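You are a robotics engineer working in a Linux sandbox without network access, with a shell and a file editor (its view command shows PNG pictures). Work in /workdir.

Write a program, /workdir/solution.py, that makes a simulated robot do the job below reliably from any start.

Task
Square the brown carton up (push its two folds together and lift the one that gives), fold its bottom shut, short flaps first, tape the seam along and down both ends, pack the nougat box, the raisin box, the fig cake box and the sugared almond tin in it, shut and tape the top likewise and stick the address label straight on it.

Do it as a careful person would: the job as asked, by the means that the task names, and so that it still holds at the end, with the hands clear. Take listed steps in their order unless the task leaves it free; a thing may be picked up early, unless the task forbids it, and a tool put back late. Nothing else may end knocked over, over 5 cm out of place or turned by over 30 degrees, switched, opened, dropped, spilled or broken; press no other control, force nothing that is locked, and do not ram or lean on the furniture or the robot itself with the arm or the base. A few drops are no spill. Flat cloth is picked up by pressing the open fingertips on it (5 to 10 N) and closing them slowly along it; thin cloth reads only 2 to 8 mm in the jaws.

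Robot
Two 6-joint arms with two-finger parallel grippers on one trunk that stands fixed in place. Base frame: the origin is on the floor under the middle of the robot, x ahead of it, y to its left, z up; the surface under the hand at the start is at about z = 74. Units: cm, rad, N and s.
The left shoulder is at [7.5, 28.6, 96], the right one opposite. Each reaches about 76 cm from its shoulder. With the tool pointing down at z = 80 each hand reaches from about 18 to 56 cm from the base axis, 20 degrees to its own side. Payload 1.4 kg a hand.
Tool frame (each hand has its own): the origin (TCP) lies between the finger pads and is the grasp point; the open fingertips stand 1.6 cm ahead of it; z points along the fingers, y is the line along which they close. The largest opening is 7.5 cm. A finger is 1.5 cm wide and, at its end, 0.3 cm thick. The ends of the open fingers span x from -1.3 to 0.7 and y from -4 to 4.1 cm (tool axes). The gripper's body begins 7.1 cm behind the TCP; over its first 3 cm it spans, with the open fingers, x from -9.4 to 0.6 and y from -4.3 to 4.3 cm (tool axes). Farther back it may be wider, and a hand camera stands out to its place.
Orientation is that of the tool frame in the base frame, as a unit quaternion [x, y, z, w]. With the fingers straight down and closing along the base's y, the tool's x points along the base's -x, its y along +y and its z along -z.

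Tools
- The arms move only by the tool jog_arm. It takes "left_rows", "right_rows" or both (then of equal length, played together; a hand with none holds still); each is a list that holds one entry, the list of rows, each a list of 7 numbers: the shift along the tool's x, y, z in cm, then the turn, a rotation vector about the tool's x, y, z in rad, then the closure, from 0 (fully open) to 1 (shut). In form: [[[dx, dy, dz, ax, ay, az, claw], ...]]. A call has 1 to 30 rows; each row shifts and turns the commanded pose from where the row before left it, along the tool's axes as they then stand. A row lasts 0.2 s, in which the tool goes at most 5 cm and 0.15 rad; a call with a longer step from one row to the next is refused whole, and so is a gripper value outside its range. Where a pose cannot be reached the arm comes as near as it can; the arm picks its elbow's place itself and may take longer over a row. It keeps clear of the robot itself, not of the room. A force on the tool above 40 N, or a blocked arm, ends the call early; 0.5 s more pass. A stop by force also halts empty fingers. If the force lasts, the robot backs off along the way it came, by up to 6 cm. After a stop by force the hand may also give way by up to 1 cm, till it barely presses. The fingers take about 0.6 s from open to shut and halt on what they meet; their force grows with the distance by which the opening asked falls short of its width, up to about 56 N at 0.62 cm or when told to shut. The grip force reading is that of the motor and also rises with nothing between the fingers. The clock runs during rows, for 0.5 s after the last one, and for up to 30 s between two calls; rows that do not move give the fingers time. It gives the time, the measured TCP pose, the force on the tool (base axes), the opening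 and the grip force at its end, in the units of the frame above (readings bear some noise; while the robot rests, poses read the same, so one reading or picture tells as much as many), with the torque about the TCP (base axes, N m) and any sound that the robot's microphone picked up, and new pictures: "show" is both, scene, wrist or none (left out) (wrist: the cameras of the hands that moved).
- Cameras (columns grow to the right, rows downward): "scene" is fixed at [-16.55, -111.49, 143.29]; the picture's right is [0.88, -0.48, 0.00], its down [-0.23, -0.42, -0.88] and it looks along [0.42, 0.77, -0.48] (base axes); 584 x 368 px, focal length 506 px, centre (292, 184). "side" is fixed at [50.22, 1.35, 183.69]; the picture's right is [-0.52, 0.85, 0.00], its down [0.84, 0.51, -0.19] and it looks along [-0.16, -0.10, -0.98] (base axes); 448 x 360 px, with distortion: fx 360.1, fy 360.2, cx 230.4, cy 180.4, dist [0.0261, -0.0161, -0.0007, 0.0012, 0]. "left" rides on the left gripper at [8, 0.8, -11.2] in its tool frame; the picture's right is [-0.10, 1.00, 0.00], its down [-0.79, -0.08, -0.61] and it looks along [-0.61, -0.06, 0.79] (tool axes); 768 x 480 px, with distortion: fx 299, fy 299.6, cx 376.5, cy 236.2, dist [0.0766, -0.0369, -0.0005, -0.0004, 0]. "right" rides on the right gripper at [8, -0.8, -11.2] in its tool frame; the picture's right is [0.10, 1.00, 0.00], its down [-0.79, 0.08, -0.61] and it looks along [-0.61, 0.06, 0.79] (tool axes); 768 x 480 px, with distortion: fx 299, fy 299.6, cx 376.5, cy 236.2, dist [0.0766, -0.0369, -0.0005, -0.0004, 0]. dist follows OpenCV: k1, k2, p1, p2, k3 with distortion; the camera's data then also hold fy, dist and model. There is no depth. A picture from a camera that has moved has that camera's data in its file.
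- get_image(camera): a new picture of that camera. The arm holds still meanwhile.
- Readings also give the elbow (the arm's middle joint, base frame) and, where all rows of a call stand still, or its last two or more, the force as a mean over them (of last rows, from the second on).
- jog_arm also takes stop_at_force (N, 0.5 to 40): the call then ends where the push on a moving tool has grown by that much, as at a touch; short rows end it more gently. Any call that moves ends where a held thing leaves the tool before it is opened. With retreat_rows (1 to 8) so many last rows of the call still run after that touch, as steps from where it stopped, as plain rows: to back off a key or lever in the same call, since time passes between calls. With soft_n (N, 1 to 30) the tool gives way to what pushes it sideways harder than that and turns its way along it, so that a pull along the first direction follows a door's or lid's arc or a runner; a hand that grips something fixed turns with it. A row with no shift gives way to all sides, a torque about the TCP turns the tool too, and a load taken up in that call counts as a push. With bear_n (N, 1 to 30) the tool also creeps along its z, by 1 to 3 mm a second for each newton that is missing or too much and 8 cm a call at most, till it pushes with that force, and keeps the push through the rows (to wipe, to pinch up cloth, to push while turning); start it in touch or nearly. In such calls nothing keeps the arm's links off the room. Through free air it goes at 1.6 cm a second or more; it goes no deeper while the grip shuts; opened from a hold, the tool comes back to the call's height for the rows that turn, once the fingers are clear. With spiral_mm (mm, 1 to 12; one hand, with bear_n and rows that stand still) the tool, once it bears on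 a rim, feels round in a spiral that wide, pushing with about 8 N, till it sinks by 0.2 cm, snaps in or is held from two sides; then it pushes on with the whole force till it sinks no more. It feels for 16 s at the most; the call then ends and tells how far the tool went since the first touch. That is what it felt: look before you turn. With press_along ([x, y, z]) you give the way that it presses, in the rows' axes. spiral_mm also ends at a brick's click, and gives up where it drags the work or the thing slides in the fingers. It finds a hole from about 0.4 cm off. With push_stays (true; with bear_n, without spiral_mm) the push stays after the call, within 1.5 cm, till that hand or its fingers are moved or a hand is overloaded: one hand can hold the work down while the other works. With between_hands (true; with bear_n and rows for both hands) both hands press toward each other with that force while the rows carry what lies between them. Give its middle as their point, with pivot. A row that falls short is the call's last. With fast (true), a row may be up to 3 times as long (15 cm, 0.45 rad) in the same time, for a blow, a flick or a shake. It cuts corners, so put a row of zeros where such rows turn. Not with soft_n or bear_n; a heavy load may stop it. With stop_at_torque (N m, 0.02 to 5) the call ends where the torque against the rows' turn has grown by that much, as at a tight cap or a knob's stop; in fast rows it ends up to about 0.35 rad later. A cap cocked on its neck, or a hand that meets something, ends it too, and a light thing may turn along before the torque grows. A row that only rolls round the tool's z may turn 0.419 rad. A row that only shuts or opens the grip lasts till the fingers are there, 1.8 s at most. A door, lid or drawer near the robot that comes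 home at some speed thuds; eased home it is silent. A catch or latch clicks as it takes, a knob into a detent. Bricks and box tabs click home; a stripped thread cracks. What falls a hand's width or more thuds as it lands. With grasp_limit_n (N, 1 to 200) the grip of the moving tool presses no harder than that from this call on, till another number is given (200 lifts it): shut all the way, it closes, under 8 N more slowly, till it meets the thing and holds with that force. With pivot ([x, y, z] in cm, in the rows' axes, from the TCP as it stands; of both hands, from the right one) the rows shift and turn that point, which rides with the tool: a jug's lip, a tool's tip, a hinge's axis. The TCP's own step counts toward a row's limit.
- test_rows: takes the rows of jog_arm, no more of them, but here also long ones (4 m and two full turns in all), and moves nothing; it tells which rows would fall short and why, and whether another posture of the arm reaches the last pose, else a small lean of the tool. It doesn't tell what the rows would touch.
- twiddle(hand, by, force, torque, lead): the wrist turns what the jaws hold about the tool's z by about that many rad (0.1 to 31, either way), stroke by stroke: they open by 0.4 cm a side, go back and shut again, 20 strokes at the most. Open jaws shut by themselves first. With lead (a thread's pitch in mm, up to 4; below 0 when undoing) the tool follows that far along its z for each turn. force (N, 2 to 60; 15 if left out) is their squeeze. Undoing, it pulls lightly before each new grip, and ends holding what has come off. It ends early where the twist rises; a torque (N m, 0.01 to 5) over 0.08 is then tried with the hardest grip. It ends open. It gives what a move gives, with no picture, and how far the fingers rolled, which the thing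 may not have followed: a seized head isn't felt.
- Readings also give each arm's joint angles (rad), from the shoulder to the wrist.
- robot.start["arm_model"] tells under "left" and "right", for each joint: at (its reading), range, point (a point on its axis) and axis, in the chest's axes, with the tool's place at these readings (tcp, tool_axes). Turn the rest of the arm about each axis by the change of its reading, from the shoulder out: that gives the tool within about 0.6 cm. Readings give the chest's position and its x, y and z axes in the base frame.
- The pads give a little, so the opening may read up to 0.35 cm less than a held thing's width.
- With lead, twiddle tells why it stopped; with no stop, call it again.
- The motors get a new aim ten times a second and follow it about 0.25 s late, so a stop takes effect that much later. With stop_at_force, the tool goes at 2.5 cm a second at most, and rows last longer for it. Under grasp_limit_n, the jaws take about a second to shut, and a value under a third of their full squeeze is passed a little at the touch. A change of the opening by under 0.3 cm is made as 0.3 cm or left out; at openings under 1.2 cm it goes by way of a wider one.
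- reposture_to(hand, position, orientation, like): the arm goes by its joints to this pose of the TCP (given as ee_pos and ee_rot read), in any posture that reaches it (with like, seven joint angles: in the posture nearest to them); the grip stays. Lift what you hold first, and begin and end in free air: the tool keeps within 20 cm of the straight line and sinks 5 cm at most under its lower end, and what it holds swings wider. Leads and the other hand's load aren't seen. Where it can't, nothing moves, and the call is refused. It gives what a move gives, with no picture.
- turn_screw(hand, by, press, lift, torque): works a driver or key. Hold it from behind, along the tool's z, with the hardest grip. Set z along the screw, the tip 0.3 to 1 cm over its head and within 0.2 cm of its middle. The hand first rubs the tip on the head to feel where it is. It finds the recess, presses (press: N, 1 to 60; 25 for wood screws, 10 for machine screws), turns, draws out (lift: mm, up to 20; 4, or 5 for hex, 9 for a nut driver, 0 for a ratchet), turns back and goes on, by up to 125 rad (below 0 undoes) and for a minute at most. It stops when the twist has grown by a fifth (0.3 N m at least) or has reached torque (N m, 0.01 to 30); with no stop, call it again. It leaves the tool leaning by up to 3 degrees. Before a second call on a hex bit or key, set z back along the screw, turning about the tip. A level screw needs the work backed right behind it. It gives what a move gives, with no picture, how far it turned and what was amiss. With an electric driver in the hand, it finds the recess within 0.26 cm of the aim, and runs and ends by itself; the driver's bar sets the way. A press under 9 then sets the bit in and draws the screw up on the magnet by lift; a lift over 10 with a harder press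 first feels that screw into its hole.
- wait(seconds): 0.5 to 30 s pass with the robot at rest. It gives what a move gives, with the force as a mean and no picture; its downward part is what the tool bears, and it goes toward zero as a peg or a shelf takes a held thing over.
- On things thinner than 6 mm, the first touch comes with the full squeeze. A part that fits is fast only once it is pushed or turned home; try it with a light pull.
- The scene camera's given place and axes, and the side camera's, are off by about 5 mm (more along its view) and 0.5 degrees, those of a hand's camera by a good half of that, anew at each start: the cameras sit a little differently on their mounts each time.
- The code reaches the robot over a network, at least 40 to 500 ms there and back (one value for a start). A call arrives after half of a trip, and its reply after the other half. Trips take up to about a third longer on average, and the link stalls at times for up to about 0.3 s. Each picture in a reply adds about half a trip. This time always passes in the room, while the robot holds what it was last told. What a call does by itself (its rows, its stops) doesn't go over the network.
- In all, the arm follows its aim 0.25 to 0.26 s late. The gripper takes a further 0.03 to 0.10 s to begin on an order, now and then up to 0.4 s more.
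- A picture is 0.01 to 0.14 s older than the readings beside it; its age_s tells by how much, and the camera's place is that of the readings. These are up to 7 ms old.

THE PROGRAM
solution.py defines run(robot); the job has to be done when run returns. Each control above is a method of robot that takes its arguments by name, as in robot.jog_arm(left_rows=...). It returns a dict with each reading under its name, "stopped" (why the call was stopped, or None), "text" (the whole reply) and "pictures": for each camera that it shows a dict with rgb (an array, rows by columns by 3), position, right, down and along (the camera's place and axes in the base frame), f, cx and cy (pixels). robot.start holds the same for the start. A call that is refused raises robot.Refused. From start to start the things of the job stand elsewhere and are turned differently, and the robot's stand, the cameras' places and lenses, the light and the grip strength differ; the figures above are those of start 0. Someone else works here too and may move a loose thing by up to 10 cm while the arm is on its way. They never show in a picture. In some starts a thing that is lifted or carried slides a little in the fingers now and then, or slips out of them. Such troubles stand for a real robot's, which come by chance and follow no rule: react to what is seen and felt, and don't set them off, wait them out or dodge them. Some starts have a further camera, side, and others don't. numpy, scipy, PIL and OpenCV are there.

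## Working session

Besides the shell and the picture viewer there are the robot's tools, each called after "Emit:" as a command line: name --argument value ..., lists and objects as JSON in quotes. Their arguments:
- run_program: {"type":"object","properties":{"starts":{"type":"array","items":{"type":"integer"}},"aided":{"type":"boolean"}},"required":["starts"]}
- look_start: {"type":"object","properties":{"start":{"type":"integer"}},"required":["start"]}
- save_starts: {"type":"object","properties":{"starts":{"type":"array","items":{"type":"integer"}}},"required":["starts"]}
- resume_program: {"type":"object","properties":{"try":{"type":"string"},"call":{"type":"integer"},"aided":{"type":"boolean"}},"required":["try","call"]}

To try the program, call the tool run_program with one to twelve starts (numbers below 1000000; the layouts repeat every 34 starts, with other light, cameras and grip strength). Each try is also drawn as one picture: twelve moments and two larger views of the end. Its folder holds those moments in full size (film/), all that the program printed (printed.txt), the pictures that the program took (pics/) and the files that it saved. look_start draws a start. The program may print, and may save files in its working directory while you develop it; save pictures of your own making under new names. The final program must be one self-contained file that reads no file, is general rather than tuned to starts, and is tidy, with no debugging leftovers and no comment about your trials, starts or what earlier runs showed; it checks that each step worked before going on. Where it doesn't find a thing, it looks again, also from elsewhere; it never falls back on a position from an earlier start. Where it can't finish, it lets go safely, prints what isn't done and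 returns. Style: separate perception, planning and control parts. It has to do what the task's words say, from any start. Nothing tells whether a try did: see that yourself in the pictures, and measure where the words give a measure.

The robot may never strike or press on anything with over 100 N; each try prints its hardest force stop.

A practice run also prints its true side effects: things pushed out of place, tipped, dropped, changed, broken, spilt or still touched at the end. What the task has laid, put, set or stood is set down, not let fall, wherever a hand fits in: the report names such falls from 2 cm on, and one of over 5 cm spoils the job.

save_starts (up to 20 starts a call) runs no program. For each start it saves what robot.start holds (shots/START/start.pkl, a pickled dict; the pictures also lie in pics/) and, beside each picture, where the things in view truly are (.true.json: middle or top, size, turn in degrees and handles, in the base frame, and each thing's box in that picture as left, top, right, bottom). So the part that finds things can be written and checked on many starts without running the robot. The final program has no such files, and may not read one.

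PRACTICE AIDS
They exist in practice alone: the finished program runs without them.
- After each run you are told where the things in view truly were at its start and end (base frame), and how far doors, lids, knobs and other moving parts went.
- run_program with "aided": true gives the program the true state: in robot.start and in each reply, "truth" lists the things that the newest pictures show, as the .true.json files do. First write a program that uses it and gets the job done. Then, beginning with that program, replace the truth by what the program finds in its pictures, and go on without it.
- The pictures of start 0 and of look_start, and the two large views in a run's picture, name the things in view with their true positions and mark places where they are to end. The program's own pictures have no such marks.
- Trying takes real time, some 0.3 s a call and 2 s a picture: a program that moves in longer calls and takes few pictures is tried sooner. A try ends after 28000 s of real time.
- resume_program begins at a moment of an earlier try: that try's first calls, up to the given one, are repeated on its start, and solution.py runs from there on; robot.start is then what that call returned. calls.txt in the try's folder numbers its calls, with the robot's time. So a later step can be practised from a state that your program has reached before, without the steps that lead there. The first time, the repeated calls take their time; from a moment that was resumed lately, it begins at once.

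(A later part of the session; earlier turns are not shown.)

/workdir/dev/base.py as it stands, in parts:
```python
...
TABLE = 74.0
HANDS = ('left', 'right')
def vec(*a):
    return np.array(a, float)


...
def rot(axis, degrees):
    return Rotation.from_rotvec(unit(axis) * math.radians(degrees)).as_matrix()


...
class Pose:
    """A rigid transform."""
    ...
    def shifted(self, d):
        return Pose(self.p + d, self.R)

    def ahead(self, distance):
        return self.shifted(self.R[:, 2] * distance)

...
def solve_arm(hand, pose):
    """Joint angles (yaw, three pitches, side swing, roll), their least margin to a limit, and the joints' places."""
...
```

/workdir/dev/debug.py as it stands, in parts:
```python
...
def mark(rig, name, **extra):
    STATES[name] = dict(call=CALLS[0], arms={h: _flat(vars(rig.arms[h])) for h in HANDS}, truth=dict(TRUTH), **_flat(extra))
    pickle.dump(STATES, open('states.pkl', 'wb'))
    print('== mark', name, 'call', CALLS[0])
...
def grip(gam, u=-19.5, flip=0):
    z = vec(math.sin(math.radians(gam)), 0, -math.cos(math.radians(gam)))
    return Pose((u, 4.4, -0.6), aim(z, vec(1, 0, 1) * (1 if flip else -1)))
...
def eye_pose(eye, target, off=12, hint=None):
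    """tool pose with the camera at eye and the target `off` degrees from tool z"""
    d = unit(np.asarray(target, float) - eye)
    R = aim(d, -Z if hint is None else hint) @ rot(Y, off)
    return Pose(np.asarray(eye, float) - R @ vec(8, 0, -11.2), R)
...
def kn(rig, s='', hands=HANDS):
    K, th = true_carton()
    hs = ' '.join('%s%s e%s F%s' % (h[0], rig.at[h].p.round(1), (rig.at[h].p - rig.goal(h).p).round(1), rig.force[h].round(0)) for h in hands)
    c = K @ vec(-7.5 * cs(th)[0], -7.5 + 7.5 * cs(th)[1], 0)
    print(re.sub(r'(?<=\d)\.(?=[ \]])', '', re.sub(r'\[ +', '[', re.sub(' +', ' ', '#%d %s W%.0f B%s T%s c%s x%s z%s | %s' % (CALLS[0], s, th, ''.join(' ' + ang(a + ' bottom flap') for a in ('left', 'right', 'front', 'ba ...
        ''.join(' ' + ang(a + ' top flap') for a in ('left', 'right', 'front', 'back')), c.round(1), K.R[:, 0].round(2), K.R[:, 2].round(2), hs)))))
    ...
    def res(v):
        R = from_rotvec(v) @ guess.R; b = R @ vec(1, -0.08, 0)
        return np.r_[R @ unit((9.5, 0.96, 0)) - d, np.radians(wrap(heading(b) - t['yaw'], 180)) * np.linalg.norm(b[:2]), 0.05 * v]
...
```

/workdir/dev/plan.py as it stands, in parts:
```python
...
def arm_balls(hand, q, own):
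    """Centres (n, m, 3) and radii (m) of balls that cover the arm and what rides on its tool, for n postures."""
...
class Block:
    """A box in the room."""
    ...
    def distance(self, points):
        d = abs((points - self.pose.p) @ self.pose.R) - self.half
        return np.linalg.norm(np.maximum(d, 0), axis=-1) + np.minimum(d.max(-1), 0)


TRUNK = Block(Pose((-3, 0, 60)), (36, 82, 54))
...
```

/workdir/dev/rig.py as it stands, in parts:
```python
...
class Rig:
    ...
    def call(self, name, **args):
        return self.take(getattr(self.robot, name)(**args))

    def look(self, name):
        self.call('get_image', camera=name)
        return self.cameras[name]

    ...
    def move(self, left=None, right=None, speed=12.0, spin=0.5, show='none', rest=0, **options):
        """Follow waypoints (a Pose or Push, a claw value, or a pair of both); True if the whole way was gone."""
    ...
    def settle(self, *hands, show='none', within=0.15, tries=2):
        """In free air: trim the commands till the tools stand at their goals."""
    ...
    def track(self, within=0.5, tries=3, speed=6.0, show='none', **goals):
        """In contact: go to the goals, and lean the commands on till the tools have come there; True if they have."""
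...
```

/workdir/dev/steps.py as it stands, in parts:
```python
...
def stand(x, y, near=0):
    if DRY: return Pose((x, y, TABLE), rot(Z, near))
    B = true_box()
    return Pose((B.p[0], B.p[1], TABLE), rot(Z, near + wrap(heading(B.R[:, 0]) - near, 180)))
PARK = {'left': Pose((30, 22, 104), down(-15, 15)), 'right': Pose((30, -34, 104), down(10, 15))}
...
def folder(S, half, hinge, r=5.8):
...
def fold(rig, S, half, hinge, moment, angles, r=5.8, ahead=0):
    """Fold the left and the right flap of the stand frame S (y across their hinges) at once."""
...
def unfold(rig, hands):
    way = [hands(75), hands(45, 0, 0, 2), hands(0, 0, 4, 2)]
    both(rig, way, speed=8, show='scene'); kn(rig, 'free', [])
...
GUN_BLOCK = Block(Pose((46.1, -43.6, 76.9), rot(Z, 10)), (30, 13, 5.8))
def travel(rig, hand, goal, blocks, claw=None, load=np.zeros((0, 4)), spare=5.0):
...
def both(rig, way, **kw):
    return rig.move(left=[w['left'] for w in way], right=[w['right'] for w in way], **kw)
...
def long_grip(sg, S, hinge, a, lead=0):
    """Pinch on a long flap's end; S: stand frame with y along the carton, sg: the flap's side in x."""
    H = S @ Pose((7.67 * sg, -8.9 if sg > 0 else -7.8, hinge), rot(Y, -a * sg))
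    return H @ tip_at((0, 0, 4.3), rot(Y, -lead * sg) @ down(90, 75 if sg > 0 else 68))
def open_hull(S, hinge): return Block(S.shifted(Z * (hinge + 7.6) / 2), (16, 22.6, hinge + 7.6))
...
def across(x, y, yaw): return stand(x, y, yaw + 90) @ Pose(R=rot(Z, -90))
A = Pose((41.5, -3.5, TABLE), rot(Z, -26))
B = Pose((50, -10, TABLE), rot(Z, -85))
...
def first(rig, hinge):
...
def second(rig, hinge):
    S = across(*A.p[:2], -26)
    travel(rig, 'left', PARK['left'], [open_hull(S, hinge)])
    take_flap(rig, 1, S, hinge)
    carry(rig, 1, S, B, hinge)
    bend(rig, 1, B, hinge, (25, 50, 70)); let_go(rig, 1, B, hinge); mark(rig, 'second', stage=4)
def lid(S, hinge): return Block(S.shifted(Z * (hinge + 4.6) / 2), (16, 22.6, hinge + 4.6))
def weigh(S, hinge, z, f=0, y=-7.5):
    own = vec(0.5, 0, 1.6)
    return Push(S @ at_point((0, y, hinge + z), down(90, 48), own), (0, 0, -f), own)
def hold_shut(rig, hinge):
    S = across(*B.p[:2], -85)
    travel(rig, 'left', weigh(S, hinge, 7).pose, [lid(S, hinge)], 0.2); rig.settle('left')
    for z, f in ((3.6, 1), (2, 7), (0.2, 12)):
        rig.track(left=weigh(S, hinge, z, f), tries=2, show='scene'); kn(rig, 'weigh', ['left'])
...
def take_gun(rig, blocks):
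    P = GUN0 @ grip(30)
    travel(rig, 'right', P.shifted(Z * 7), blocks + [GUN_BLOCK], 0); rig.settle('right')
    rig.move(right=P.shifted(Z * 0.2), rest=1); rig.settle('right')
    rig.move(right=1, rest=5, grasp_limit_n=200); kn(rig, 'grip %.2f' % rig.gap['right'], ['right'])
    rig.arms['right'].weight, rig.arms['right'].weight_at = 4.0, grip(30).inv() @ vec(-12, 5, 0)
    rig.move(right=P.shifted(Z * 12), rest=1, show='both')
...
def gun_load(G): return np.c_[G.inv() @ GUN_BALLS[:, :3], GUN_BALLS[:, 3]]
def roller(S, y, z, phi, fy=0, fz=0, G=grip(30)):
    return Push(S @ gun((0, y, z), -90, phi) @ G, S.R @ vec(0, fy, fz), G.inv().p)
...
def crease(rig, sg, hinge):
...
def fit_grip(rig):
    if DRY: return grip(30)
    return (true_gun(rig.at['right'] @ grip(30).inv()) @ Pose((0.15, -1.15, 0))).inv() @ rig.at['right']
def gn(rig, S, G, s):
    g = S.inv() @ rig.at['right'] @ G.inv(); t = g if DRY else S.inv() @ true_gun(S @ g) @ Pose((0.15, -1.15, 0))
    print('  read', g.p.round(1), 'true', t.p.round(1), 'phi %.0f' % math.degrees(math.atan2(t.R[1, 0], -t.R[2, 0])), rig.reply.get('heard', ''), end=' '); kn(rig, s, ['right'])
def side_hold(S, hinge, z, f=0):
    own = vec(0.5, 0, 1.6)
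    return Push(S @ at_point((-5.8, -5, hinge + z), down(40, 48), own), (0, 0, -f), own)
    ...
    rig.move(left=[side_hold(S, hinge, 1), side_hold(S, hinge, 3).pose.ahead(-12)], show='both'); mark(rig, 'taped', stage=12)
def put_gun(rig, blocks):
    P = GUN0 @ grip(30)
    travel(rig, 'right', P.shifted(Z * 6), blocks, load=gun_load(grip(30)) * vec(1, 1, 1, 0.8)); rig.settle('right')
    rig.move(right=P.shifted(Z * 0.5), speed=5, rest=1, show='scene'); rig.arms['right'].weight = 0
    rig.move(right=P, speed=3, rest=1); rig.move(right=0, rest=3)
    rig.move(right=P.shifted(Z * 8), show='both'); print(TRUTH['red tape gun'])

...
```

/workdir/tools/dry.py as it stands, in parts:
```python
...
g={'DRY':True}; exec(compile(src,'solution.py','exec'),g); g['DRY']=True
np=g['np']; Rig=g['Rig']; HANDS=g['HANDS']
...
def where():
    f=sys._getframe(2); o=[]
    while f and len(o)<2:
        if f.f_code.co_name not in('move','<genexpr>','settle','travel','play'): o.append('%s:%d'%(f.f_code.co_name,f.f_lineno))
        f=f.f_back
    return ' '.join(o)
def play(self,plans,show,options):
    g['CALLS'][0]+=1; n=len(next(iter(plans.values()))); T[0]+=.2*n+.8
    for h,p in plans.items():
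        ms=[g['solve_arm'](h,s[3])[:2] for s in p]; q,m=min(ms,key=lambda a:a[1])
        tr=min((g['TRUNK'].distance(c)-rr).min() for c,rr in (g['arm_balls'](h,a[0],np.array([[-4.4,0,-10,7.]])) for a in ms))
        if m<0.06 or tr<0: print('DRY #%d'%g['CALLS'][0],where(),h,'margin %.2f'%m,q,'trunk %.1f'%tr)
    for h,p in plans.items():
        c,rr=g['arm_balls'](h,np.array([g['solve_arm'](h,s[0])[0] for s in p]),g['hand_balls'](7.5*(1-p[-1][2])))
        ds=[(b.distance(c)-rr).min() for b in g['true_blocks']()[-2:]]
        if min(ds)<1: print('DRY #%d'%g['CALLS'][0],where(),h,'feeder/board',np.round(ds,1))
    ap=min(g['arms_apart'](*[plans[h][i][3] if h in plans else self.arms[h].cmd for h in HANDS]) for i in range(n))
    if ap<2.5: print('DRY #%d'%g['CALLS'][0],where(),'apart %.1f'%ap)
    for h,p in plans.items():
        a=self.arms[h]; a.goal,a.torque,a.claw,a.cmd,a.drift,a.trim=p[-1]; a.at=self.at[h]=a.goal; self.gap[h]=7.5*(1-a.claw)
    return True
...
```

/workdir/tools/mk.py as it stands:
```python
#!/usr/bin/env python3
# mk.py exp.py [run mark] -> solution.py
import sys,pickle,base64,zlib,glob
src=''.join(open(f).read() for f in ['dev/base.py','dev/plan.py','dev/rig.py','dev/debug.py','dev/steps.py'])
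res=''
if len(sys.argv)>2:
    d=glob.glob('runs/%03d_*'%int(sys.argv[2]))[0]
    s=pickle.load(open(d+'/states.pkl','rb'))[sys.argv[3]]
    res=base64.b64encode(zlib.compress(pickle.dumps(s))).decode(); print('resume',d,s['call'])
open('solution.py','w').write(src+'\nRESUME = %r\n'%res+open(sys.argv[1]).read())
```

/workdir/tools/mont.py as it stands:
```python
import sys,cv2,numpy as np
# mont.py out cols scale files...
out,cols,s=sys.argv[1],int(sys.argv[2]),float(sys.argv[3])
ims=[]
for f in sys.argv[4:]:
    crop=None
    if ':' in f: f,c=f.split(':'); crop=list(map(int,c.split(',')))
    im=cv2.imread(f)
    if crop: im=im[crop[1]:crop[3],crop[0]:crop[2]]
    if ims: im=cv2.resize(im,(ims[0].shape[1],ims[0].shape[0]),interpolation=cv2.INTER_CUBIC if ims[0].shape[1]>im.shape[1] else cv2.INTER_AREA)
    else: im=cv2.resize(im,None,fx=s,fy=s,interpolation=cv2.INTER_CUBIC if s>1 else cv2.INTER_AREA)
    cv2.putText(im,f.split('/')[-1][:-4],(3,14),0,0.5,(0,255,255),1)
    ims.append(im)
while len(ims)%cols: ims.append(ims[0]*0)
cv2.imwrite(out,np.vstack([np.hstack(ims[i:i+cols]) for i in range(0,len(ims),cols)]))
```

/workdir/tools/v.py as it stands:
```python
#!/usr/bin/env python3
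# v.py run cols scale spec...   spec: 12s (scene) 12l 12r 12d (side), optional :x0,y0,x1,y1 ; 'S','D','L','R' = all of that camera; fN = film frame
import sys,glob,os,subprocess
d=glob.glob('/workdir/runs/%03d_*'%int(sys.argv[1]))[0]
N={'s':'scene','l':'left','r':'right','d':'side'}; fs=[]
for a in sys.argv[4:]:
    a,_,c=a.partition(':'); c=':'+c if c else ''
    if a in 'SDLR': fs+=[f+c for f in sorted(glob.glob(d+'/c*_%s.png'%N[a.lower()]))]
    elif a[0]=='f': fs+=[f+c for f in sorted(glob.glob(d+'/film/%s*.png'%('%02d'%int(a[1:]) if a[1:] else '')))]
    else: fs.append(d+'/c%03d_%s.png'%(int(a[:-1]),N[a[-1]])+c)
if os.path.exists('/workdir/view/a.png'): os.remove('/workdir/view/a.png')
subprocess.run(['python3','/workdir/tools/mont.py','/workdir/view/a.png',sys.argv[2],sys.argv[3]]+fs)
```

Emit:
resume_program --try "084_start42" --call 246 --aided true

```text
start 42: the program ran to its end; ended at 907 s after 134 calls; force stops 0; side effects: none; picture: runs/088_start42/film.png
truly, at the start (base frame, cm): brown carton middle [44.7, -4.5, 74.2], turned -90.0 degrees; nougat box middle [39.6, 37.1, 75.2], turned -98.0 degrees; brown carton inside top [40.5, -4.5, 81.8], turned -90.0 degrees; raisin box middle [32.9, 23.4, 75.8], turned 22.0 degrees; fig cake box middle [29.1, 12.1, 75.5], turned 95.0 degrees; sugared almond tin middle [50.3, 34.2, 76.9], turned -42.0 degrees; address label middle [55.2, 23.0, 81.5], turned -90.0 degrees; brown carton front bottom flap middle [36.1, -4.5, 74.2], turned to 0.0 degrees (shut 90.0, open 0.0); brown carton left bottom flap middle [36.5, -1.0, 74.8], turned to 0.0 degrees (shut 90.0, open 0.0); brown carton back bottom flap middle [36.1, -19.5, 75.1], turned to 0.0 degrees (shut 90.0, open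 0.0); brown carton left wall middle [44.7, -1.0, 74.8], turned to 2.0 degrees (shut 90.0, open 0.0); brown carton right bottom flap middle [36.5, -23.0, 74.4], turned to -0.0 degrees (shut 90.0, open 0.0); brown carton back wall middle [44.7, -19.5, 75.1], turned to 178.0 degrees (shut 90.0, open 0.0); brown carton right wall middle [44.7, -23.0, 74.4], turned to 2.0 degrees (shut 90.0, open 0.0); label feeder middle [57.8, 23.0, 77.7], turned -90.0 degrees; brown carton left top flap middle [52.9, -1.0, 74.8], turned to 0.0 degrees (shut 90.0, open 0.0)
truly, at the end (base frame, cm): brown carton middle [34.0, 0.6, 79.0], turned 57.0 degrees; nougat box middle [42.9, -7.8, 75.9], turned 56.0 degrees; brown carton inside top [40.4, -3.6, 74.8], turned 57.0 degrees; raisin box middle [42.0, 2.9, 76.5], turned -121.0 degrees; fig cake box middle [36.7, -5.3, 76.2], turned 57.0 degrees; sugared almond tin middle [46.7, 1.1, 77.6], turned 91.0 degrees; address label middle [55.2, 23.0, 81.5], turned -90.0 degrees; brown carton right top flap middle [46.6, 6.0, 87.2], turned to -0.1 degrees (shut 90.0, open 0.0); brown carton back top flap middle [47.0, -7.3, 87.6], turned to 1.5 degrees (shut 90.0, open 0.0); brown carton front top flap middle [33.9, 0.6, 87.6], turned to -1.4 degrees (shut 90.0, open 0.0); brown carton right wall middle [46.6, 6.0, 79.0], turned to 87.9 degrees (shut 90.0, open 0.0); brown carton left top flap middle [34.5, -12.8, 87.2], turned to 0.4 degrees (shut 90.0, open 0.0); brown carton back wall middle [47.1, -7.3, 79.0], turned to 92.1 degrees (shut 90.0, open 0.0); brown carton right bottom flap middle [44.7, 2.7, 74.5], turned to 89.7 degrees (shut 90.0, open 0.0); brown carton back bottom flap middle [43.9, -5.3, 74.2], turned to 90.1 degrees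 (shut 90.0, open 0.0); brown carton front bottom flap middle [37.2, -1.5, 74.2], turned to 90.1 degrees (shut 90.0, open 0.0)
truly, parts that move: brown carton front bottom flap turns from 90 (shut) to 0 (open) degrees: 0 at the start, 0 to 90.3 on the way, 90.1 at the end; brown carton left bottom flap turns from 90 (shut) to 0 (open) degrees: 0 at the start, 0 to 90 on the way, 89.7 at the end; brown carton back bottom flap turns from 90 (shut) to 0 (open) degrees: 0 at the start, 0 to 90.2 on the way, 90.1 at the end; brown carton left wall turns from 90 (shut) to 0 (open) degrees: 2 at the start, 2 to 87.9 on the way, 87.9 at the end; brown carton right bottom flap turns from 90 (shut) to 0 (open) degrees: -0 at the start, -0 to 90 on the way, 89.7 at the end; brown carton back wall turns from 90 (shut) to 0 (open) degrees: 178 at the start, 92.1 to 178 on the way, 92.1 at the end; brown carton right wall turns from 90 (shut) to 0 (open) degrees: 2 at the start, 2 to 87.9 on the way, 87.9 at the end; brown carton left top flap turns from 90 (shut) to 0 (open) degrees: 0 at the start, 0 to 0.5 on the way, 0.4 at the end
.6 -0.09 0.79] | 
#278 regrip 0.29 0.55 W88 B 90 90~ 90 90 T 0 -0 -6 -7 c[46.5 -3.1 85.3] x[-0.8 0.01 -0.6 ] z[-0.6 -0.05 0.8 ] | 
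#279 down W88 B 90 90~ 90 90 T 0 -0 -6 -5 c[43.7 -4 79.7] x[-0.99 -0.12 0.07] z[0.07 0.01 1 ] | l[41.4 3.3 90.3] e[-0.4 -0.3 -0.3] F[-0 -1 0] r[44.8 -11.8 90.3] e[0.2 0.1 -0.3] F[0 1 2]
#281 free W88 B 90 90~ 90 90 T 0 -0 -1 -1 c[43.8 -3.8 79 ] x[-1 -0.1 0 ] z[0 0 1] | 
== mark over call 281
#286 pinch right 0.29 W88 B 90 90~ 90 90~ T 0 -0 -3 -1 c[44.1 -4.9 79 ] x[-0.99 -0.12 0 ] z[0 -0 1] | r[41.8 3.6 89.8] e[-0 -0 -0.2] F[-2 -1 -1]
#291 brought W88 B 90 90~ 90 90~ T 0 -0 -1 -1 c[40.6 -3.6 79 ] x[-0.58 -0.81 0 ] z[0 0 1] | 
== mark brought call 292
nougat box gap 5.09 12.1 [-0.05 -0.21 -0.  ]
   e [ 0.07 -0.16  0.55] [-1.7  1.4 -2.6]   e [-0.15 -0.08 -0.26] [-0.6 -0.1 -1.5]   e [ 0.12 -0.2   0.58] [-1.9  1.  -2.2]   e [ 0.14 -0.2   0.05] [-0.5  0.5 -0.4]   e [-0.13 -0.04 -0.69] [-0.9 -0.7  1.5] [42.2, -7.4, 76.4]
{'centre': [42.3, -7.5, 75.9], 'yaw': 56.0, 'tilt': 0, 'call': 314}
#314 packed W88 B 90 90~ 90~ 90 T 0 -0 -1 -1 c[40.6 -3.6 79 ] x[-0.59 -0.81 0 ] z[-0 0 1] | 
== mark pack0 call 314
fig cake box gap 4.85 12.3 [0.06 0.02 0.21]
   e [ 0.18 -0.06  0.31] [-1.1  0.2 -2.1]   e [-0.13  0.08 -0.29] [-0.4 -1.2 -1. ]   e [ 0.14 -0.01  0.2 ] [-1.2  0.1 -0.4]   e [0.17 0.04 0.19] [ 0.1 -0.8 -0.1]   e [ 0.21  0.02 -0.17] [-0.5  0.1  1.8] [36.7, -5.3, 76.2]
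{'centre': [36.5, -5.1, 76.2], 'yaw': 56.0, 'tilt': 0, 'call': 335}
#335 packed W88 B 90 90~ 90~ 90 T 0 -0 -1 -1 c[40.4 -3.3 79 ] x[-0.56 -0.83 -0 ] z[-0 0 1] | 
== mark pack1 call 335
raisin box gap 4.97 9.7 [0.07 0.16 0.18]
   e [ 0.07 -0.04 -0.04] [ 1.2 -2.   0.1]   e [-0.15  0.   -0.32] [ 0.2  1.1 -0.7]   e [ 0.18 -0.05  0.16] [-2.3  3.2 -0.9]   e [ 0.13 -0.14  0.38] [-0.2  0.6 -1.8]   e [ 0.09  0.14 -0.36] [ 0.1 -0.3  2.1] [42.1, 3.0, 76.6]
{'centre': [41.9, 3.2, 76.5], 'yaw': -123.0, 'tilt': 0, 'call': 356}
#356 packed W88 B 90~ 90 90~ 90 T 0 -0 -1 -1 c[40.2 -3 79 ] x[-0.55 -0.83 0 ] z[-0 0 1] | 
== mark pack2 call 356
sugared almond tin gap 5.11 16.5 [-0.25  0.02  0.01]
   e [ 0.16 -0.11 -0.28] [ 1.9 -1.3 -1.6]   e [-0.1   0.03 -0.06] [-0.5  0.3 -1.5]   e [ 0.11 -0.25  0.27] [ 1.  -0.5 -1.2]   e [ 0.06 -0.03 -0.14] [-0.2  0.7 -0.3]   e [ 0.   -0.   -1.17] [-2.7  0.8  1.8] [46.6, 1.3, 78.7]
{'centre': [46.7, 1.1, 77.6], 'yaw': 91.0, 'tilt': 0, 'call': 380}
#380 packed W88 B 90~ 90 90 90 T 0 -0 -1 2 c[40.6 -3.4 79 ] x[-0.54 -0.84 -0 ] z[-0 -0 1] | 
== mark pack3 call 380
```

```bash
cd /workdir; head -8 runs/088_start42/printed.txt | cut -c1-220; ls runs/088_start42/c3[78]*png; python3 tools/v.py 88 2 0.9 380l 380s
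```

```text
#255 held W88 B 90 90 90 90 T 0~ -0 1 0 c[57.9 -9.4 86.4] x[0.99 0.11 -0 ] z[-0 0 -1] | l[45 -5.7 87.8] e[-0.5 -0.6 0.1] F[-2 5 0] r[46.4 -16.6 87.6] e[-0.5 0.5 -0.1] F[0 -4 1]
#256 hung W88 B 90 90 90 90 T 0~ -0 1 0 c[50.3 -3.9 90.3] x[-0.28 0 -0.96] z[-0.96 0 0.28] | l[49.8 1.4 102.6] e[-0.2 -0.7 -0.1] F[-3 5 -1] r[49.7 -9.6 102.6] e[-0.3 0.5 -0 ] F[-2 -6 -2]
#257 down W88 B 90 90 90 90 T 0~ -0 1 0 c[47.4 -3.8 85.4] x[0.01 0.04 -1 ] z[-1 -0 -0.01] | l[44.5 1.3 97.9] e[-0 -0.8 0.9] F[2 4 2] r[44.5 -9.7 97.5] e[-0 0.4 0.5] F[3 -5 1]
#259 free W88 B 90 90 90 90 T 0~ -0 1 0 c[47.3 -3.7 85.4] x[-0 0.04 -1 ] z[-1 0.01 0 ] | 
== mark toppled call 259
travel right margin 0.27 [ 0.81 -0.15  2.78 -0.44 -0.55 -0.45] room [5.12 0.08] [ 9.9  0.1  9.3  1.1 23.1 40.  28.7 40.  42.3 29.7 37.2 13.4]
travel left margin 0.49 [-0.98  0.07  2.56 -0.37  0.67  0.55] room [4.57 0.31] [ 9.9  0.3 14.9  1.1 39.6 24.  13.9 23.3 27.4 17.2 36.9  6.5]
== mark around call 268
runs/088_start42/c370_left.png
runs/088_start42/c371_left.png
runs/088_start42/c378_left.png
runs/088_start42/c378_scene.png
runs/088_start42/c380_left.png
runs/088_start42/c380_scene.png
```

View /workdir/view/a.png

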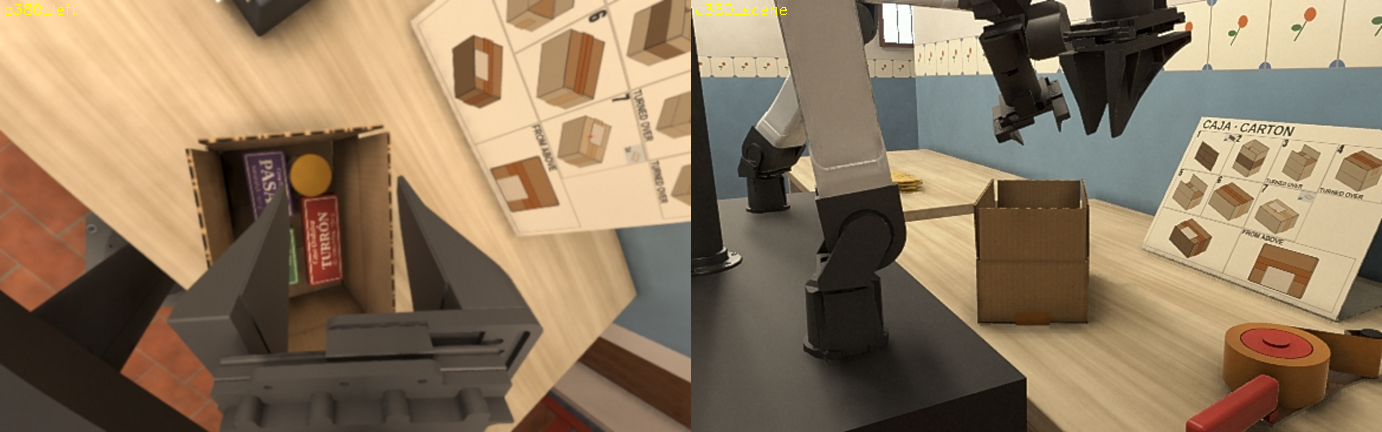

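```bash
cd /workdir; python3 - <<'E'
s=open('tools/dry.py').read()
s=s.replace("""        if min(ds)<1: print('DRY #%d'%g['CALLS'][0],where(),h,'feeder/board',np.round(ds,1))""","""        ds+=[(c[...,2]-74-rr)[:,19:].min()]
        if not any(self.arms[k].weight>2 for k in HANDS): ds+=[(g['GUN_BLOCK'].distance(c)-rr).min()]
        if min(ds)<1: print('DRY #%d'%g['CALLS'][0],where(),h,'feeder/board/table/gun',np.round(ds,1))""")
open('tools/dry.py','w').write(s)
s=open('dev/exp.py').read()
s+='''    TOP = 9.95
    if stage < 20:
        travel(rig, 'right', PARK['right'], [open_hull(across(*A.p[:2], -26), TOP)])
        crease(rig, -1, TOP); crease(rig, 1, TOP); mark(rig, 'creased2', stage=20)
    if stage < 21:
        S = across(*A.p[:2], -26)
        fold(rig, S, 11.17, TOP - 0.4, 18, (38, 55, 75, 98, 110))
        rig.call('wait', seconds=2)
        unfold(rig, folder(S, 11.17, TOP - 0.4)); mark(rig, 'shorts2', stage=21)
    if stage < 22:
        first(rig, TOP); mark(rig, 'first2', stage=22)
    if stage < 23:
        second(rig, TOP); mark(rig, 'second2', stage=23)
    if stage < 24:
        S = stand(*B.p[:2], 5)
        fold(rig, S, 7.67, TOP, 28, (45, 60, 75, 84)); rig.call('wait', seconds=3)
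        hands = folder(S, 7.67, TOP)
        both(rig, [hands(70), hands(45, 0, 0, 1), hands(30, 0, 3, 2)], speed=8, show='scene'); kn(rig, 'free', []); mark(rig, 'longs2', stage=24)
'''
open('dev/exp.py','w').write(s)
E
python3 tools/mk.py dev/exp.py 88 pack3; python3 tools/dry.py | grep -o -e 'DRY.*' -e 'travel.*' -e 'dry.*' -e '.*Error.*' -e 'no route'
```

```text
resume runs/088_start42 380
DRY #434 track:499 bend:852 right margin -0.08 [ 0.89  0.81  2.55 -1.61 -1.05  1.13] trunk -0.2
DRY #436 let_go:856 second:886 right margin 0.01 [ 0.87  0.71  2.6  -1.52 -1.01  0.99] trunk 0.8
dry time 164 s, calls 448
```

```bash
cd /workdir; python3 - <<'E'
s=open('dev/exp.py').read()
s=s.replace("    TOP = 9.95\n","    TOP = 9.95; B.p[0] = 53.5\n")
open('dev/exp.py','w').write(s)
E
python3 tools/mk.py dev/exp.py 88 pack3; python3 tools/dry.py | grep -o -e 'DRY.*' -e 'travel.*' -e 'dry.*' -e '.*Error.*' -e 'no route'
```

```text
resume runs/088_start42 380
DRY #434 track:499 bend:852 right margin -0.02 [ 0.8   0.83  2.45 -1.55 -0.96  1.15] trunk 2.6
dry time 165 s, calls 448
```

```bash
cd /workdir; sed -i 's/down(90, 75 if sg > 0 else 68))/down(90, (75 if hinge > 12 else 70) if sg > 0 else 68))/' dev/steps.py; python3 tools/mk.py dev/exp.py 88 pack3; python3 tools/dry.py | grep -o -e 'DRY.*' -e 'travel.*' -e 'dry.*' -e '.*Error.*' -e 'no route'
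```

```text
resume runs/088_start42 380
dry time 164 s, calls 448
```

Emit:
resume_program --try "088_start42" --call 380 --aided true

```text
start 42: the program ran to its end; ended at 1135 s after 100 calls; force stops 0; side effects: none; picture: runs/089_start42/film.png
truly, at the start (base frame, cm): brown carton middle [44.7, -4.5, 74.2], turned -90.0 degrees; nougat box middle [39.6, 37.1, 75.2], turned -98.0 degrees; brown carton inside top [40.5, -4.5, 81.8], turned -90.0 degrees; raisin box middle [32.9, 23.4, 75.8], turned 22.0 degrees; fig cake box middle [29.1, 12.1, 75.5], turned 95.0 degrees; sugared almond tin middle [50.3, 34.2, 76.9], turned -42.0 degrees; address label middle [55.2, 23.0, 81.5], turned -90.0 degrees; brown carton front bottom flap middle [36.1, -4.5, 74.2], turned to 0.0 degrees (shut 90.0, open 0.0); brown carton left bottom flap middle [36.5, -1.0, 74.8], turned to 0.0 degrees (shut 90.0, open 0.0); brown carton back bottom flap middle [36.1, -19.5, 75.1], turned to 0.0 degrees (shut 90.0, open 0.0); brown carton left wall middle [44.7, -1.0, 74.8], turned to 2.0 degrees (shut 90.0, open 0.0); brown carton right bottom flap middle [36.5, -23.0, 74.4], turned to -0.0 degrees (shut 90.0, open 0.0); brown carton back wall middle [44.7, -19.5, 75.1], turned to 178.0 degrees (shut 90.0, open 0.0); brown carton right wall middle [44.7, -23.0, 74.4], turned to 2.0 degrees (shut 90.0, open 0.0); label feeder middle [57.8, 23.0, 77.7], turned -90.0 degrees; brown carton left top flap middle [52.9, -1.0, 74.8], turned to 0.0 degrees (shut 90.0, open 0.0)
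truly, at the end (base frame, cm): brown carton middle [52.7, -1.7, 79.0], turned 7.0 degrees; nougat box middle [52.4, -13.7, 75.9], turned 6.0 degrees; raisin box middle [59.9, -6.1, 76.5], turned -174.0 degrees; fig cake box middle [51.0, -7.6, 76.1], turned 5.0 degrees; sugared almond tin middle [61.8, -11.1, 77.6], turned 52.0 degrees; address label middle [55.2, 23.0, 81.5], turned -90.0 degrees; brown carton back top flap middle [54.4, -14.0, 86.1], turned to 52.1 degrees (shut 90.0, open 0.0); brown carton front top flap middle [53.1, -4.7, 86.1], turned to 52.3 degrees (shut 90.0, open 0.0); brown carton back wall middle [54.7, -16.9, 79.0], turned to 90.6 degrees (shut 90.0, open 0.0); brown carton left top flap middle [46.4, -10.2, 83.6], turned to 87.5 degrees (shut 90.0, open 0.0); brown carton right top flap middle [61.0, -8.5, 83.6], turned to 87.5 degrees (shut 90.0, open 0.0); brown carton left wall middle [42.6, -10.7, 79.0], turned to 89.4 degrees (shut 90.0, open 0.0); brown carton back bottom flap middle [54.3, -13.2, 74.2], turned to 90.0 degrees (shut 90.0, open 0.0); brown carton front bottom flap middle [53.2, -5.5, 74.2], turned to 90.0 degrees (shut 90.0, open 0.0); brown carton left bottom flap middle [46.4, -10.2, 74.5], turned to 89.7 degrees (shut 90.0, open 0.0); brown carton right wall middle [64.8, -8.0, 79.0], turned to 89.4 degrees (shut 90.0, open 0.0)
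truly, parts that move: brown carton front bottom flap turns from 90 (shut) to 0 (open) degrees: 0 at the start, 0 to 90.3 on the way, 90 at the end; brown carton left bottom flap turns from 90 (shut) to 0 (open) degrees: 0 at the start, 0 to 90 on the way, 89.7 at the end; brown carton back bottom flap turns from 90 (shut) to 0 (open) degrees: 0 at the start, 0 to 90.2 on the way, 90 at the end; brown carton left wall turns from 90 (shut) to 0 (open) degrees: 2 at the start, 2 to 89.4 on the way, 89.4 at the end; brown carton right bottom flap turns from 90 (shut) to 0 (open) degrees: -0 at the start, -0 to 90 on the way, 89.7 at the end; brown carton back wall turns from 90 (shut) to 0 (open) degrees: 178 at the start, 90.6 to 178 on the way, 90.6 at the end; brown carton right wall turns from 90 (shut) to 0 (open) degrees: 2 at the start, 2 to 89.4 on the way, 89.4 at the end; brown carton left top flap turns from 90 (shut) to 0 (open) degrees: 0 at the start, -1 to 121.2 on the way, 87.5 at the end
1.9 -3.5 79.2] x[-0.42 -0.91 0 ] z[0.02 -0.01 1 ] | r[31.8 -9.4 88.1] e[-0.1 -0.1 -0.2] F[-2 1 -0]
#440 bend38 0.26 W88 B 90 90~ 90 90 T 102 113 40 1 c[42 -3.4 79.3] x[-0.43 -0.9 0 ] z[0.04 -0.02 1 ] | r[32.8 -9.8 87.6] e[-0.3 0.1 -0 ] F[-5 -0 -0]
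#441 off W88 B 90 90 90 90~ T 88 84 39 1 c[42.1 -3.3 79.3] x[-0.43 -0.9 -0 ] z[0.04 -0.02 1 ] | 
== mark bent call 441
#442 bend54 0.26 W88 B 90 90 90 90~ T 88 86 53 1 c[42.9 -3.4 79.6] x[-0.45 -0.89 -0 ] z[0.08 -0.04 1 ] | r[34.1 -10.1 87.3] e[0.2 0.1 0.7] F[-3 -0 2]
#443 bend70 0.26 W88 B 90 90~ 90 90~ T 89 88 71 1 c[43.5 -3.5 79.3] x[-0.45 -0.89 0 ] z[0.04 -0.02 1 ] | r[34.6 -10.4 85.7] e[0.2 0 0.2] F[-3 -1 2]
#447 let go W88 B 90 90 90~ 90~ T 88 84 38 1 c[43.7 -4.1 79 ] x[-0.46 -0.89 0 ] z[0 -0 1] | 
== mark tucked call 447
== mark first2 call 447
#452 pinch 0.26 W88 B 90 90~ 90 90 T 88 84 38 1 c[43.8 -4.3 79 ] x[-0.45 -0.89 0 ] z[0 0 1] | r[45.7 -16.7 88.5] e[0 0.1 -0 ] F[-2 -1 2]
#455 carried W88 B 90 90 90 90 T 88 84 38 2 c[53.1 -9.3 79 ] x[-0.99 -0.15 -0 ] z[-0 -0 1] | r[43.9 -18.3 88.7] e[0.2 -0 0.2] F[0 3 3]
#456 bend25 0.26 W89 B 90 90 90 90 T 86 85 36 24 c[53.3 -9.4 79 ] x[-0.99 -0.14 -0 ] z[-0 -0 1] | r[43.6 -16.8 88.1] e[0.1 -0.1 0 ] F[-4 1 3]
#457 bend50 0.26 W89 B 90 90 90 90 T 87 87 36 51 c[53.5 -9.4 79 ] x[-0.99 -0.14 0 ] z[0 0 1] | r[43.4 -15.3 86.8] e[-0 -0.3 -0.1] F[-2 1 3]
#458 bend70 0.26 W89 B 90 90~ 90 90 T 88 89 36 72 c[53.7 -9.4 79 ] x[-0.99 -0.13 0 ] z[0 0 1] | r[43.3 -14.6 85.6] e[-0 -0.4 0.1] F[-3 -0 4]
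#462 let go W89 B 90 90~ 90 90 T 86 86 36 39 c[53.7 -9.4 79 ] x[-0.99 -0.12 -0 ] z[-0 -0 1] | 
== mark second call 462
== mark second2 call 462
#471 fold45 W89 B 90 90~ 90 90 T 88 88 53 56 c[53.7 -9.3 79 ] x[-0.99 -0.12 0 ] z[0 0 1] | l[50.5 -4.4 88.6] e[-0.3 0.3 -0.5] F[-4 5 2] r[51.8 -15 88.8] e[-0.2 -0.3 -0.3] F[0 -4 1]
#474 fold60 W89 B 90 90~ 90 90 T 89 89 72 72 c[53.7 -9.3 79 ] x[-0.99 -0.12 -0 ] z[-0 0 1] | l[51 -6.5 88.4] e[0.2 -0.4 0 ] F[-2 6 3] r[51.6 -12.8 88.6] e[-0 0.5 0.2] F[2 -4 2]
#475 fold75 W89 B 90 90~ 90 90 T 89 89 83 82 c[53.7 -9.3 79 ] x[-0.99 -0.12 0 ] z[0 -0 1] | l[51.1 -6.9 87.6] e[0.2 -0.2 0.6] F[-0 4 6] r[51.5 -12.6 87.6] e[-0 0 0.5] F[1 -5 5]
#478 fold84 W89 B 90 90~ 90 90 T 90 90 90 90 c[53.7 -9.3 79 ] x[-0.99 -0.12 -0 ] z[-0 -0 1] | l[51.1 -7 86.9] e[0.2 -0 0.8] F[-2 11 14] r[51.7 -12.2 86.7] e[0.1 0.2 0.6] F[0 -7 9]
== mark folded7 call 478
#480 free W89 B 90 90~ 90 90 T 88 88 52 52 c[53.7 -9.3 79 ] x[-0.99 -0.12 0 ] z[0 -0 1] | 
== mark longs2 call 480
```

```bash
cd /workdir; python3 - <<'E'
s=open('dev/steps.py').read()
s=s.replace("def put_gun(rig","""def tape2(rig, hinge, stage, s0):
    top, end, r = hinge + 0.2, 11.35, 1.25
    S = across(*B.p[:2], -85)
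    def go(*w, s='', tries=2):
        if len(w) > 1: rig.move(right=[roller(S, *a, G=G) for a in w[:-1]], speed=4)
        rig.track(right=roller(S, *w[-1], G=G), speed=4, tries=tries, within=0.4, show='scene'); gn(rig, S, G, s)
    G = grip(30)
    if stage < s0:
        travel(rig, 'right', roller(S, end + 3, top + 3, 36).pose, [Block(S.shifted(Z * top / 2), (16, 23, top))], load=gun_load(G)); rig.move(right=(), show='scene')
        G = fit_grip(rig)
        go((end + 4, top, 30), (end + 4, top - 6.3, 20), s='behind'); mark(rig, 'behind', stage=s0)
    G = fit_grip(rig)
    if stage < s0 + 1:
        go((end + r + 0.9, top - 6.3, 17), s='close')
        go((end + r, top - 6.3, 17, -3.5, 0), s='wall', tries=1); rig.look('right')
        go((end + r, top - 3, 21, -3.5, 0), (end + r, top, 30, -3, 0), s='up', tries=1)
        go((end + r * 0.8, top + r * 0.8, 34, -2, 0), (end - 0.3, top + r + 0.2, 33, 0, 0), s='edge')
        go((end - 0.3, top + r, 33, 0, -6), s='top', tries=1)
        go((5, top + r, 30, 0, -6), s='roll', tries=1)
        go((0.5, top + r, 26, 0, -6), s='roll', tries=1)
        rig.move(left=[weigh(S, hinge, 1), weigh(S, hinge, 3, 0, -9), weigh(S @ Pose((-12, 0, 0)), hinge, 4, 0, -10)], speed=8, show='scene'); kn(rig, 'left off', [])
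        mark(rig, 'half', stage=s0 + 1)
    if stage < s0 + 2:
        go((-6, top + r, 40, 0, -6), s='roll', tries=1)
        go((-end + 0.5, top + r, 50, 0, -6), s='roll', tries=1)
        go((-end - r * 0.7, top + r * 0.7, 52, 0, -2), (-end - r - 0.3, top - 0.6, 55, 0, 0), s='edge')
        S = across(*B.p[:2], -85)
        travel(rig, 'left', side_hold(S, hinge, 3).pose, [Block(S.shifted(Z * top / 2), (16, 23, top))], 1); rig.settle('left')
        rig.move(left=side_hold(S, hinge, 0.2, 12), speed=4, rest=1, show='scene'); kn(rig, 'side hold', ['left']); mark(rig, 'side', stage=s0 + 2)
    G = fit_grip(rig)
    go((-end - r, top - 0.3, 55, 4, 0), s='wall', tries=1)
    for k in (1, 2, 3):
        go((-end - r + 0.4 * k, top - 1.8 * k, 55, 4, 0), s='down', tries=1)
    for phi in (43, 36):
        go((-end - r + 0.8, top - 5.4, phi, 3, 0), s='tilt', tries=1)
    go((-end - 5, top - 5.4, 35), (-end - 5, top + 2, 35), s='off', tries=1)
    rig.move(left=[side_hold(S, hinge, 1), side_hold(S, hinge, 3).pose.ahead(-12)], show='both')
def put_gun(rig""")
open('dev/steps.py','w').write(s)
s=open('dev/exp.py').read()
s+='''    if stage < 25:
        take_gun(rig, [lid(across(*B.p[:2], -85), TOP)]); hold_shut(rig, TOP); mark(rig, 'held2', stage=25)
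    if stage < 29:
        tape2(rig, TOP, stage, 26); mark(rig, 'taped2', stage=29)
    if stage < 30:
        S = across(*B.p[:2], -85)
        put_gun(rig, [Block(S.shifted(Z * 5.1), (16, 23, 10.2))]); mark(rig, 'gunback2', stage=30)
        for eye, tgt in (((70, -14, 94), (64, -8, 80)), ((30, -14, 92), (43, -10, 80))):
            travel(rig, 'right', eye_pose(vec(*eye) * vec(1, 1, 1) + vec(-8, -22, 0) * (eye[0] > 50), tgt), [Block(S.shifted(Z * 5.1), (16, 23, 10.2)), GUN_BLOCK]); rig.look('right'); break
'''
open('dev/exp.py','w').write(s)
E
python3 tools/mk.py dev/exp.py 89 longs2; python3 tools/dry.py | grep -o -e 'DRY.*' -e 'travel.*' -e 'dry.*' -e '.*Error.*' -e 'no route'
```

```text
resume runs/089_start42 480
DRY #482 take_gun:900 experiment:1178 right feeder/board/table/gun [56.3 25.9  6.6 -3.7]
DRY #483 take_gun:901 experiment:1178 right feeder/board/table/gun [58.2 26.2  6.6 -3.7]
travel right margin 0.10 [ 0.08  0.96  0.69  0.87  1.05 -1.56] room [ 8.7  -0.96] [11.5 22.2 42.3  2.4 23.2 -1.   5.4]
DRY #492 go:979 tape2:985 right margin -0.22 [ 0.09  1.21  0.24  1.09  1.1  -1.56] trunk 20.4
DRY #493 track:499 go:980 right margin -0.60 [ 0.09  1.31  0.24  1.16  1.1  -1.55] trunk 19.2
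DRY #494 track:499 go:980 right margin -0.59 [ 0.09  1.29  0.24  1.19  1.1  -1.55] trunk 19.4
DRY #495 track:499 go:980 right margin -0.57 [ 0.09  1.28  0.24  1.24  1.1  -1.56] trunk 19.4
DRY #496 go:979 tape2:990 right margin -0.47 [ 0.09  1.28  0.24  1.33  1.12 -1.59] trunk 19.6
DRY #497 track:499 go:980 right margin -0.28 [ 0.09  1.22  0.24  1.29  1.12 -1.6 ] trunk 20.3
DRY #521 put_gun:1016 experiment:1183 right feeder/board/table/gun [58.2 26.2  6.4 -3.7]
DRY #522 put_gun:1016 experiment:1183 right feeder/board/table/gun [56.3 25.9  6.4 -3.7]
DRY #523 put_gun:1017 experiment:1183 right feeder/board/table/gun [56.5 25.9  8.4 -2.9]
travel right margin -0.58 [-0.05  1.24  0.24  1.63  0.9   1.53] room [3.07 5.17] [16.3 19.1 37.7  6.8 10.5 38.3  5.2 21. ]
no route
dry time 104 s, calls 523
```

```bash
cd /workdir; cat tools/env.py; cat tools/stationB.py; cat > tools/tapesearch3.py <<'E'
exec(open('/workdir/tools/env.py').read())
import itertools
def marg(h,P):
    q,m,_=solve_arm(h,P)
    c,rr=arm_balls(h,q,np.array([[-4.4,0,-10,7.]])); tr=(TRUNK.distance(c)-rr).min()
    return min(m,tr/10+0.1)
end,r=11.35,1.25
for hinge in (17.15,9.95):
  top=hinge+0.2
  for gam,u in ((30,-19.5),(20,-19.5),(40,-19.5),(30,-17.5),(30,-22),(10,-19.5)):
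    G=grip(gam,u); res=[]
    for yaw in range(-130,-39,10):
      for y in (-4,-10,-16):
        far=[];near=[]
        for x in range(38,64,2):
            S=Pose((x,y,TABLE),rot(Z,yaw))
            f=min(marg('right',roller(S,*a,G=G).pose) for a in ((end+3,top-6,19),(end+r,top-6,18),(end+r,top,30),(0.5,top+r,26)))
            n=min(marg('right',roller(S,*a,G=G).pose) for a in ((-end+.5,top+r,45),(-end-r,top-.3,55),(-end-r,top-5.4,55),(-end-r,top-5.4,36),(-end-4,top-5.4,35)))
            far.append(f);near.append(n)
        far=np.array(far);near=np.array(near);xs=np.arange(38,64,2)
        m=np.minimum(far,near); res.append((m.max(),xs[m.argmax()],y,yaw,xs[far>0.05].max() if (far>0.05).any() else 0,xs[near>0.05].min() if (near>0.05).any() else 0))
    res.sort(reverse=True); print(hinge,gam,u,[(round(a,2),*map(int,b)) for a,*b in res[:4]])
E
python3 tools/tapesearch3.py
```

```text
src=''.join(open('/workdir/dev/'+f).read() for f in ['base.py','plan.py','rig.py','debug.py','steps.py'])
exec(src)
exec(open('/workdir/tools/env.py').read())
def mg(hand,P,load=np.zeros((0,4))):
    if isinstance(P,Push):
        q=solve_arm(hand,P.pose)[0]+P.torques(hand)/JOINT_STIFFNESS; m=min(solve_arm(hand,P.pose)[1],(q-JOINT_LOW).min(),(JOINT_HIGH-q).min())
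    else: q,m,_=solve_arm(hand,P)
    c,r=arm_balls(hand,q,np.r_[np.array([[-4.4,0,-10,7.]]),load])
    m=min(m,(TRUNK.distance(c[0])-r).min()/10+0.05)
    c,r=arm_balls(hand,q,hand_balls(3)); return min(m,(c[0][:,2]-r-TABLE).min()/10+0.05)
def lg(S,hinge,a,tilt,lead=0):
    H=S@Pose((7.67,-8.9,hinge),rot(Y,-a)); return H@tip_at((0,0,4.3),rot(Y,-lead)@down(90,tilt))
def score(x,y,yaw,hinge):
    S=Pose((x,y,TABLE),rot(Z,yaw))
    pinch=max(min(mg('right',p) for p in (lg(S,hinge,3,t),lg(S,hinge,40,t,2),lg(S,hinge,70,t,2),lg(S,hinge,44,t).ahead(-4))) for t in (68,75))
    H=folder(S@Pose(R=rot(Z,90)),7.67,hinge)
    push=min(mg(h,w[h]) for w in (H(22,0,3,1),H(84,5)) for h in HANDS)
    hold=min(mg('left',weigh(S,hinge,z,f)) for z,f in ((6,0),(0,12)))
    G=grip(30)
    far=min(mg('right',roller(S,*a)) for a in ((13.6,hinge-4.1,26),(12.6,hinge,30),(14,hinge+2,38)))
    return pinch,push,hold,far
for hinge in (17.15,9.95):
  for yaw in (-95,-85,-75,-65):
    print(hinge,yaw,'x=42..52')
    for y in (-2,-6,-10,-14):
        print('%4d'%y,' '.join((lambda s:'%5.2f%s'%(min(s),'PuHF'[int(np.argmin(s))]))(score(x,y,yaw,hinge)) for x in range(42,54,2)))
17.15 30 -19.5 [(np.float64(0.23), 38, -10, -80, 42, 38), (np.float64(0.22), 42, -16, -90, 44, 42), (np.float64(0.1), 38, -4, -70, 38, 38), (np.float64(0.07), 50, -16, -100, 50, 48)]
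17.15 20 -19.5 [(np.float64(0.16), 44, -16, -90, 44, 42), (np.float64(0.16), 40, -10, -80, 42, 38), (np.float64(0.06), 38, -4, -70, 38, 38), (np.float64(0.04), 50, -16, -100, 50, 54)]
17.15 40 -19.5 [(np.float64(0.2), 44, -16, -90, 44, 40), (np.float64(0.19), 40, -10, -80, 42, 38), (np.float64(0.1), 38, -4, -70, 38, 38), (np.float64(0.1), 46, -10, -90, 46, 44)]
17.15 30 -17.5 [(np.float64(0.18), 40, -16, -90, 44, 40), (np.float64(0.17), 40, -10, -80, 42, 38), (np.float64(0.11), 38, -4, -70, 38, 38), (np.float64(0.07), 50, -16, -100, 50, 50)]
17.15 30 -22 [(np.float64(0.17), 44, -16, -90, 44, 44), (np.float64(0.11), 42, -4, -80, 42, 40), (np.float64(0.11), 46, -10, -90, 46, 44), (np.float64(0.08), 40, -10, -80, 42, 40)]
17.15 10 -19.5 [(np.float64(0.06), 44, -16, -90, 44, 44), (np.float64(0.06), 44, -4, -80, 44, 44), (np.float64(-0.0), 48, -10, -90, 48, 54), (np.float64(-0.05), 40, -10, -80, 40, 44)]
9.95 30 -19.5 [(np.float64(0.06), 40, -10, -70, 40, 40), (np.float64(0.03), 44, -16, -80, 42, 44), (np.float64(0.02), 40, -4, -70, 40, 42), (np.float64(-0.0), 44, -10, -80, 44, 48)]
9.95 20 -19.5 [(np.float64(0.08), 42, -10, -80, 44, 42), (np.float64(0.07), 38, -4, -70, 40, 38), (np.float64(0.03), 46, -16, -90, 46, 48), (np.float64(-0.01), 50, -10, -90, 48, 52)]
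9.95 40 -19.5 [(np.float64(0.14), 44, -16, -80, 44, 44), (np.float64(0.09), 40, -10, -70, 40, 40), (np.float64(0.04), 38, -4, -60, 0, 38), (np.float64(0.0), 40, -16, -90, 48, 54)]
9.95 30 -17.5 [(np.float64(0.12), 40, -10, -70, 40, 38), (np.float64(0.12), 42, -16, -80, 42, 42), (np.float64(0.01), 40, -4, -70, 40, 42), (np.float64(-0.01), 44, -10, -80, 44, 46)]
9.95 30 -22 [(np.float64(0.06), 40, -4, -70, 40, 40), (np.float64(0.04), 44, -10, -80, 44, 46), (np.float64(0.03), 42, -16, -90, 48, 52), (np.float64(-0.07), 54, -16, -100, 52, 58)]
9.95 10 -19.5 [(np.float64(0.08), 42, -10, -80, 42, 42), (np.float64(0.07), 44, -16, -90, 44, 44), (np.float64(0.04), 38, -4, -70, 38, 40), (np.float64(0.02), 50, -10, -90, 48, 54)]
```

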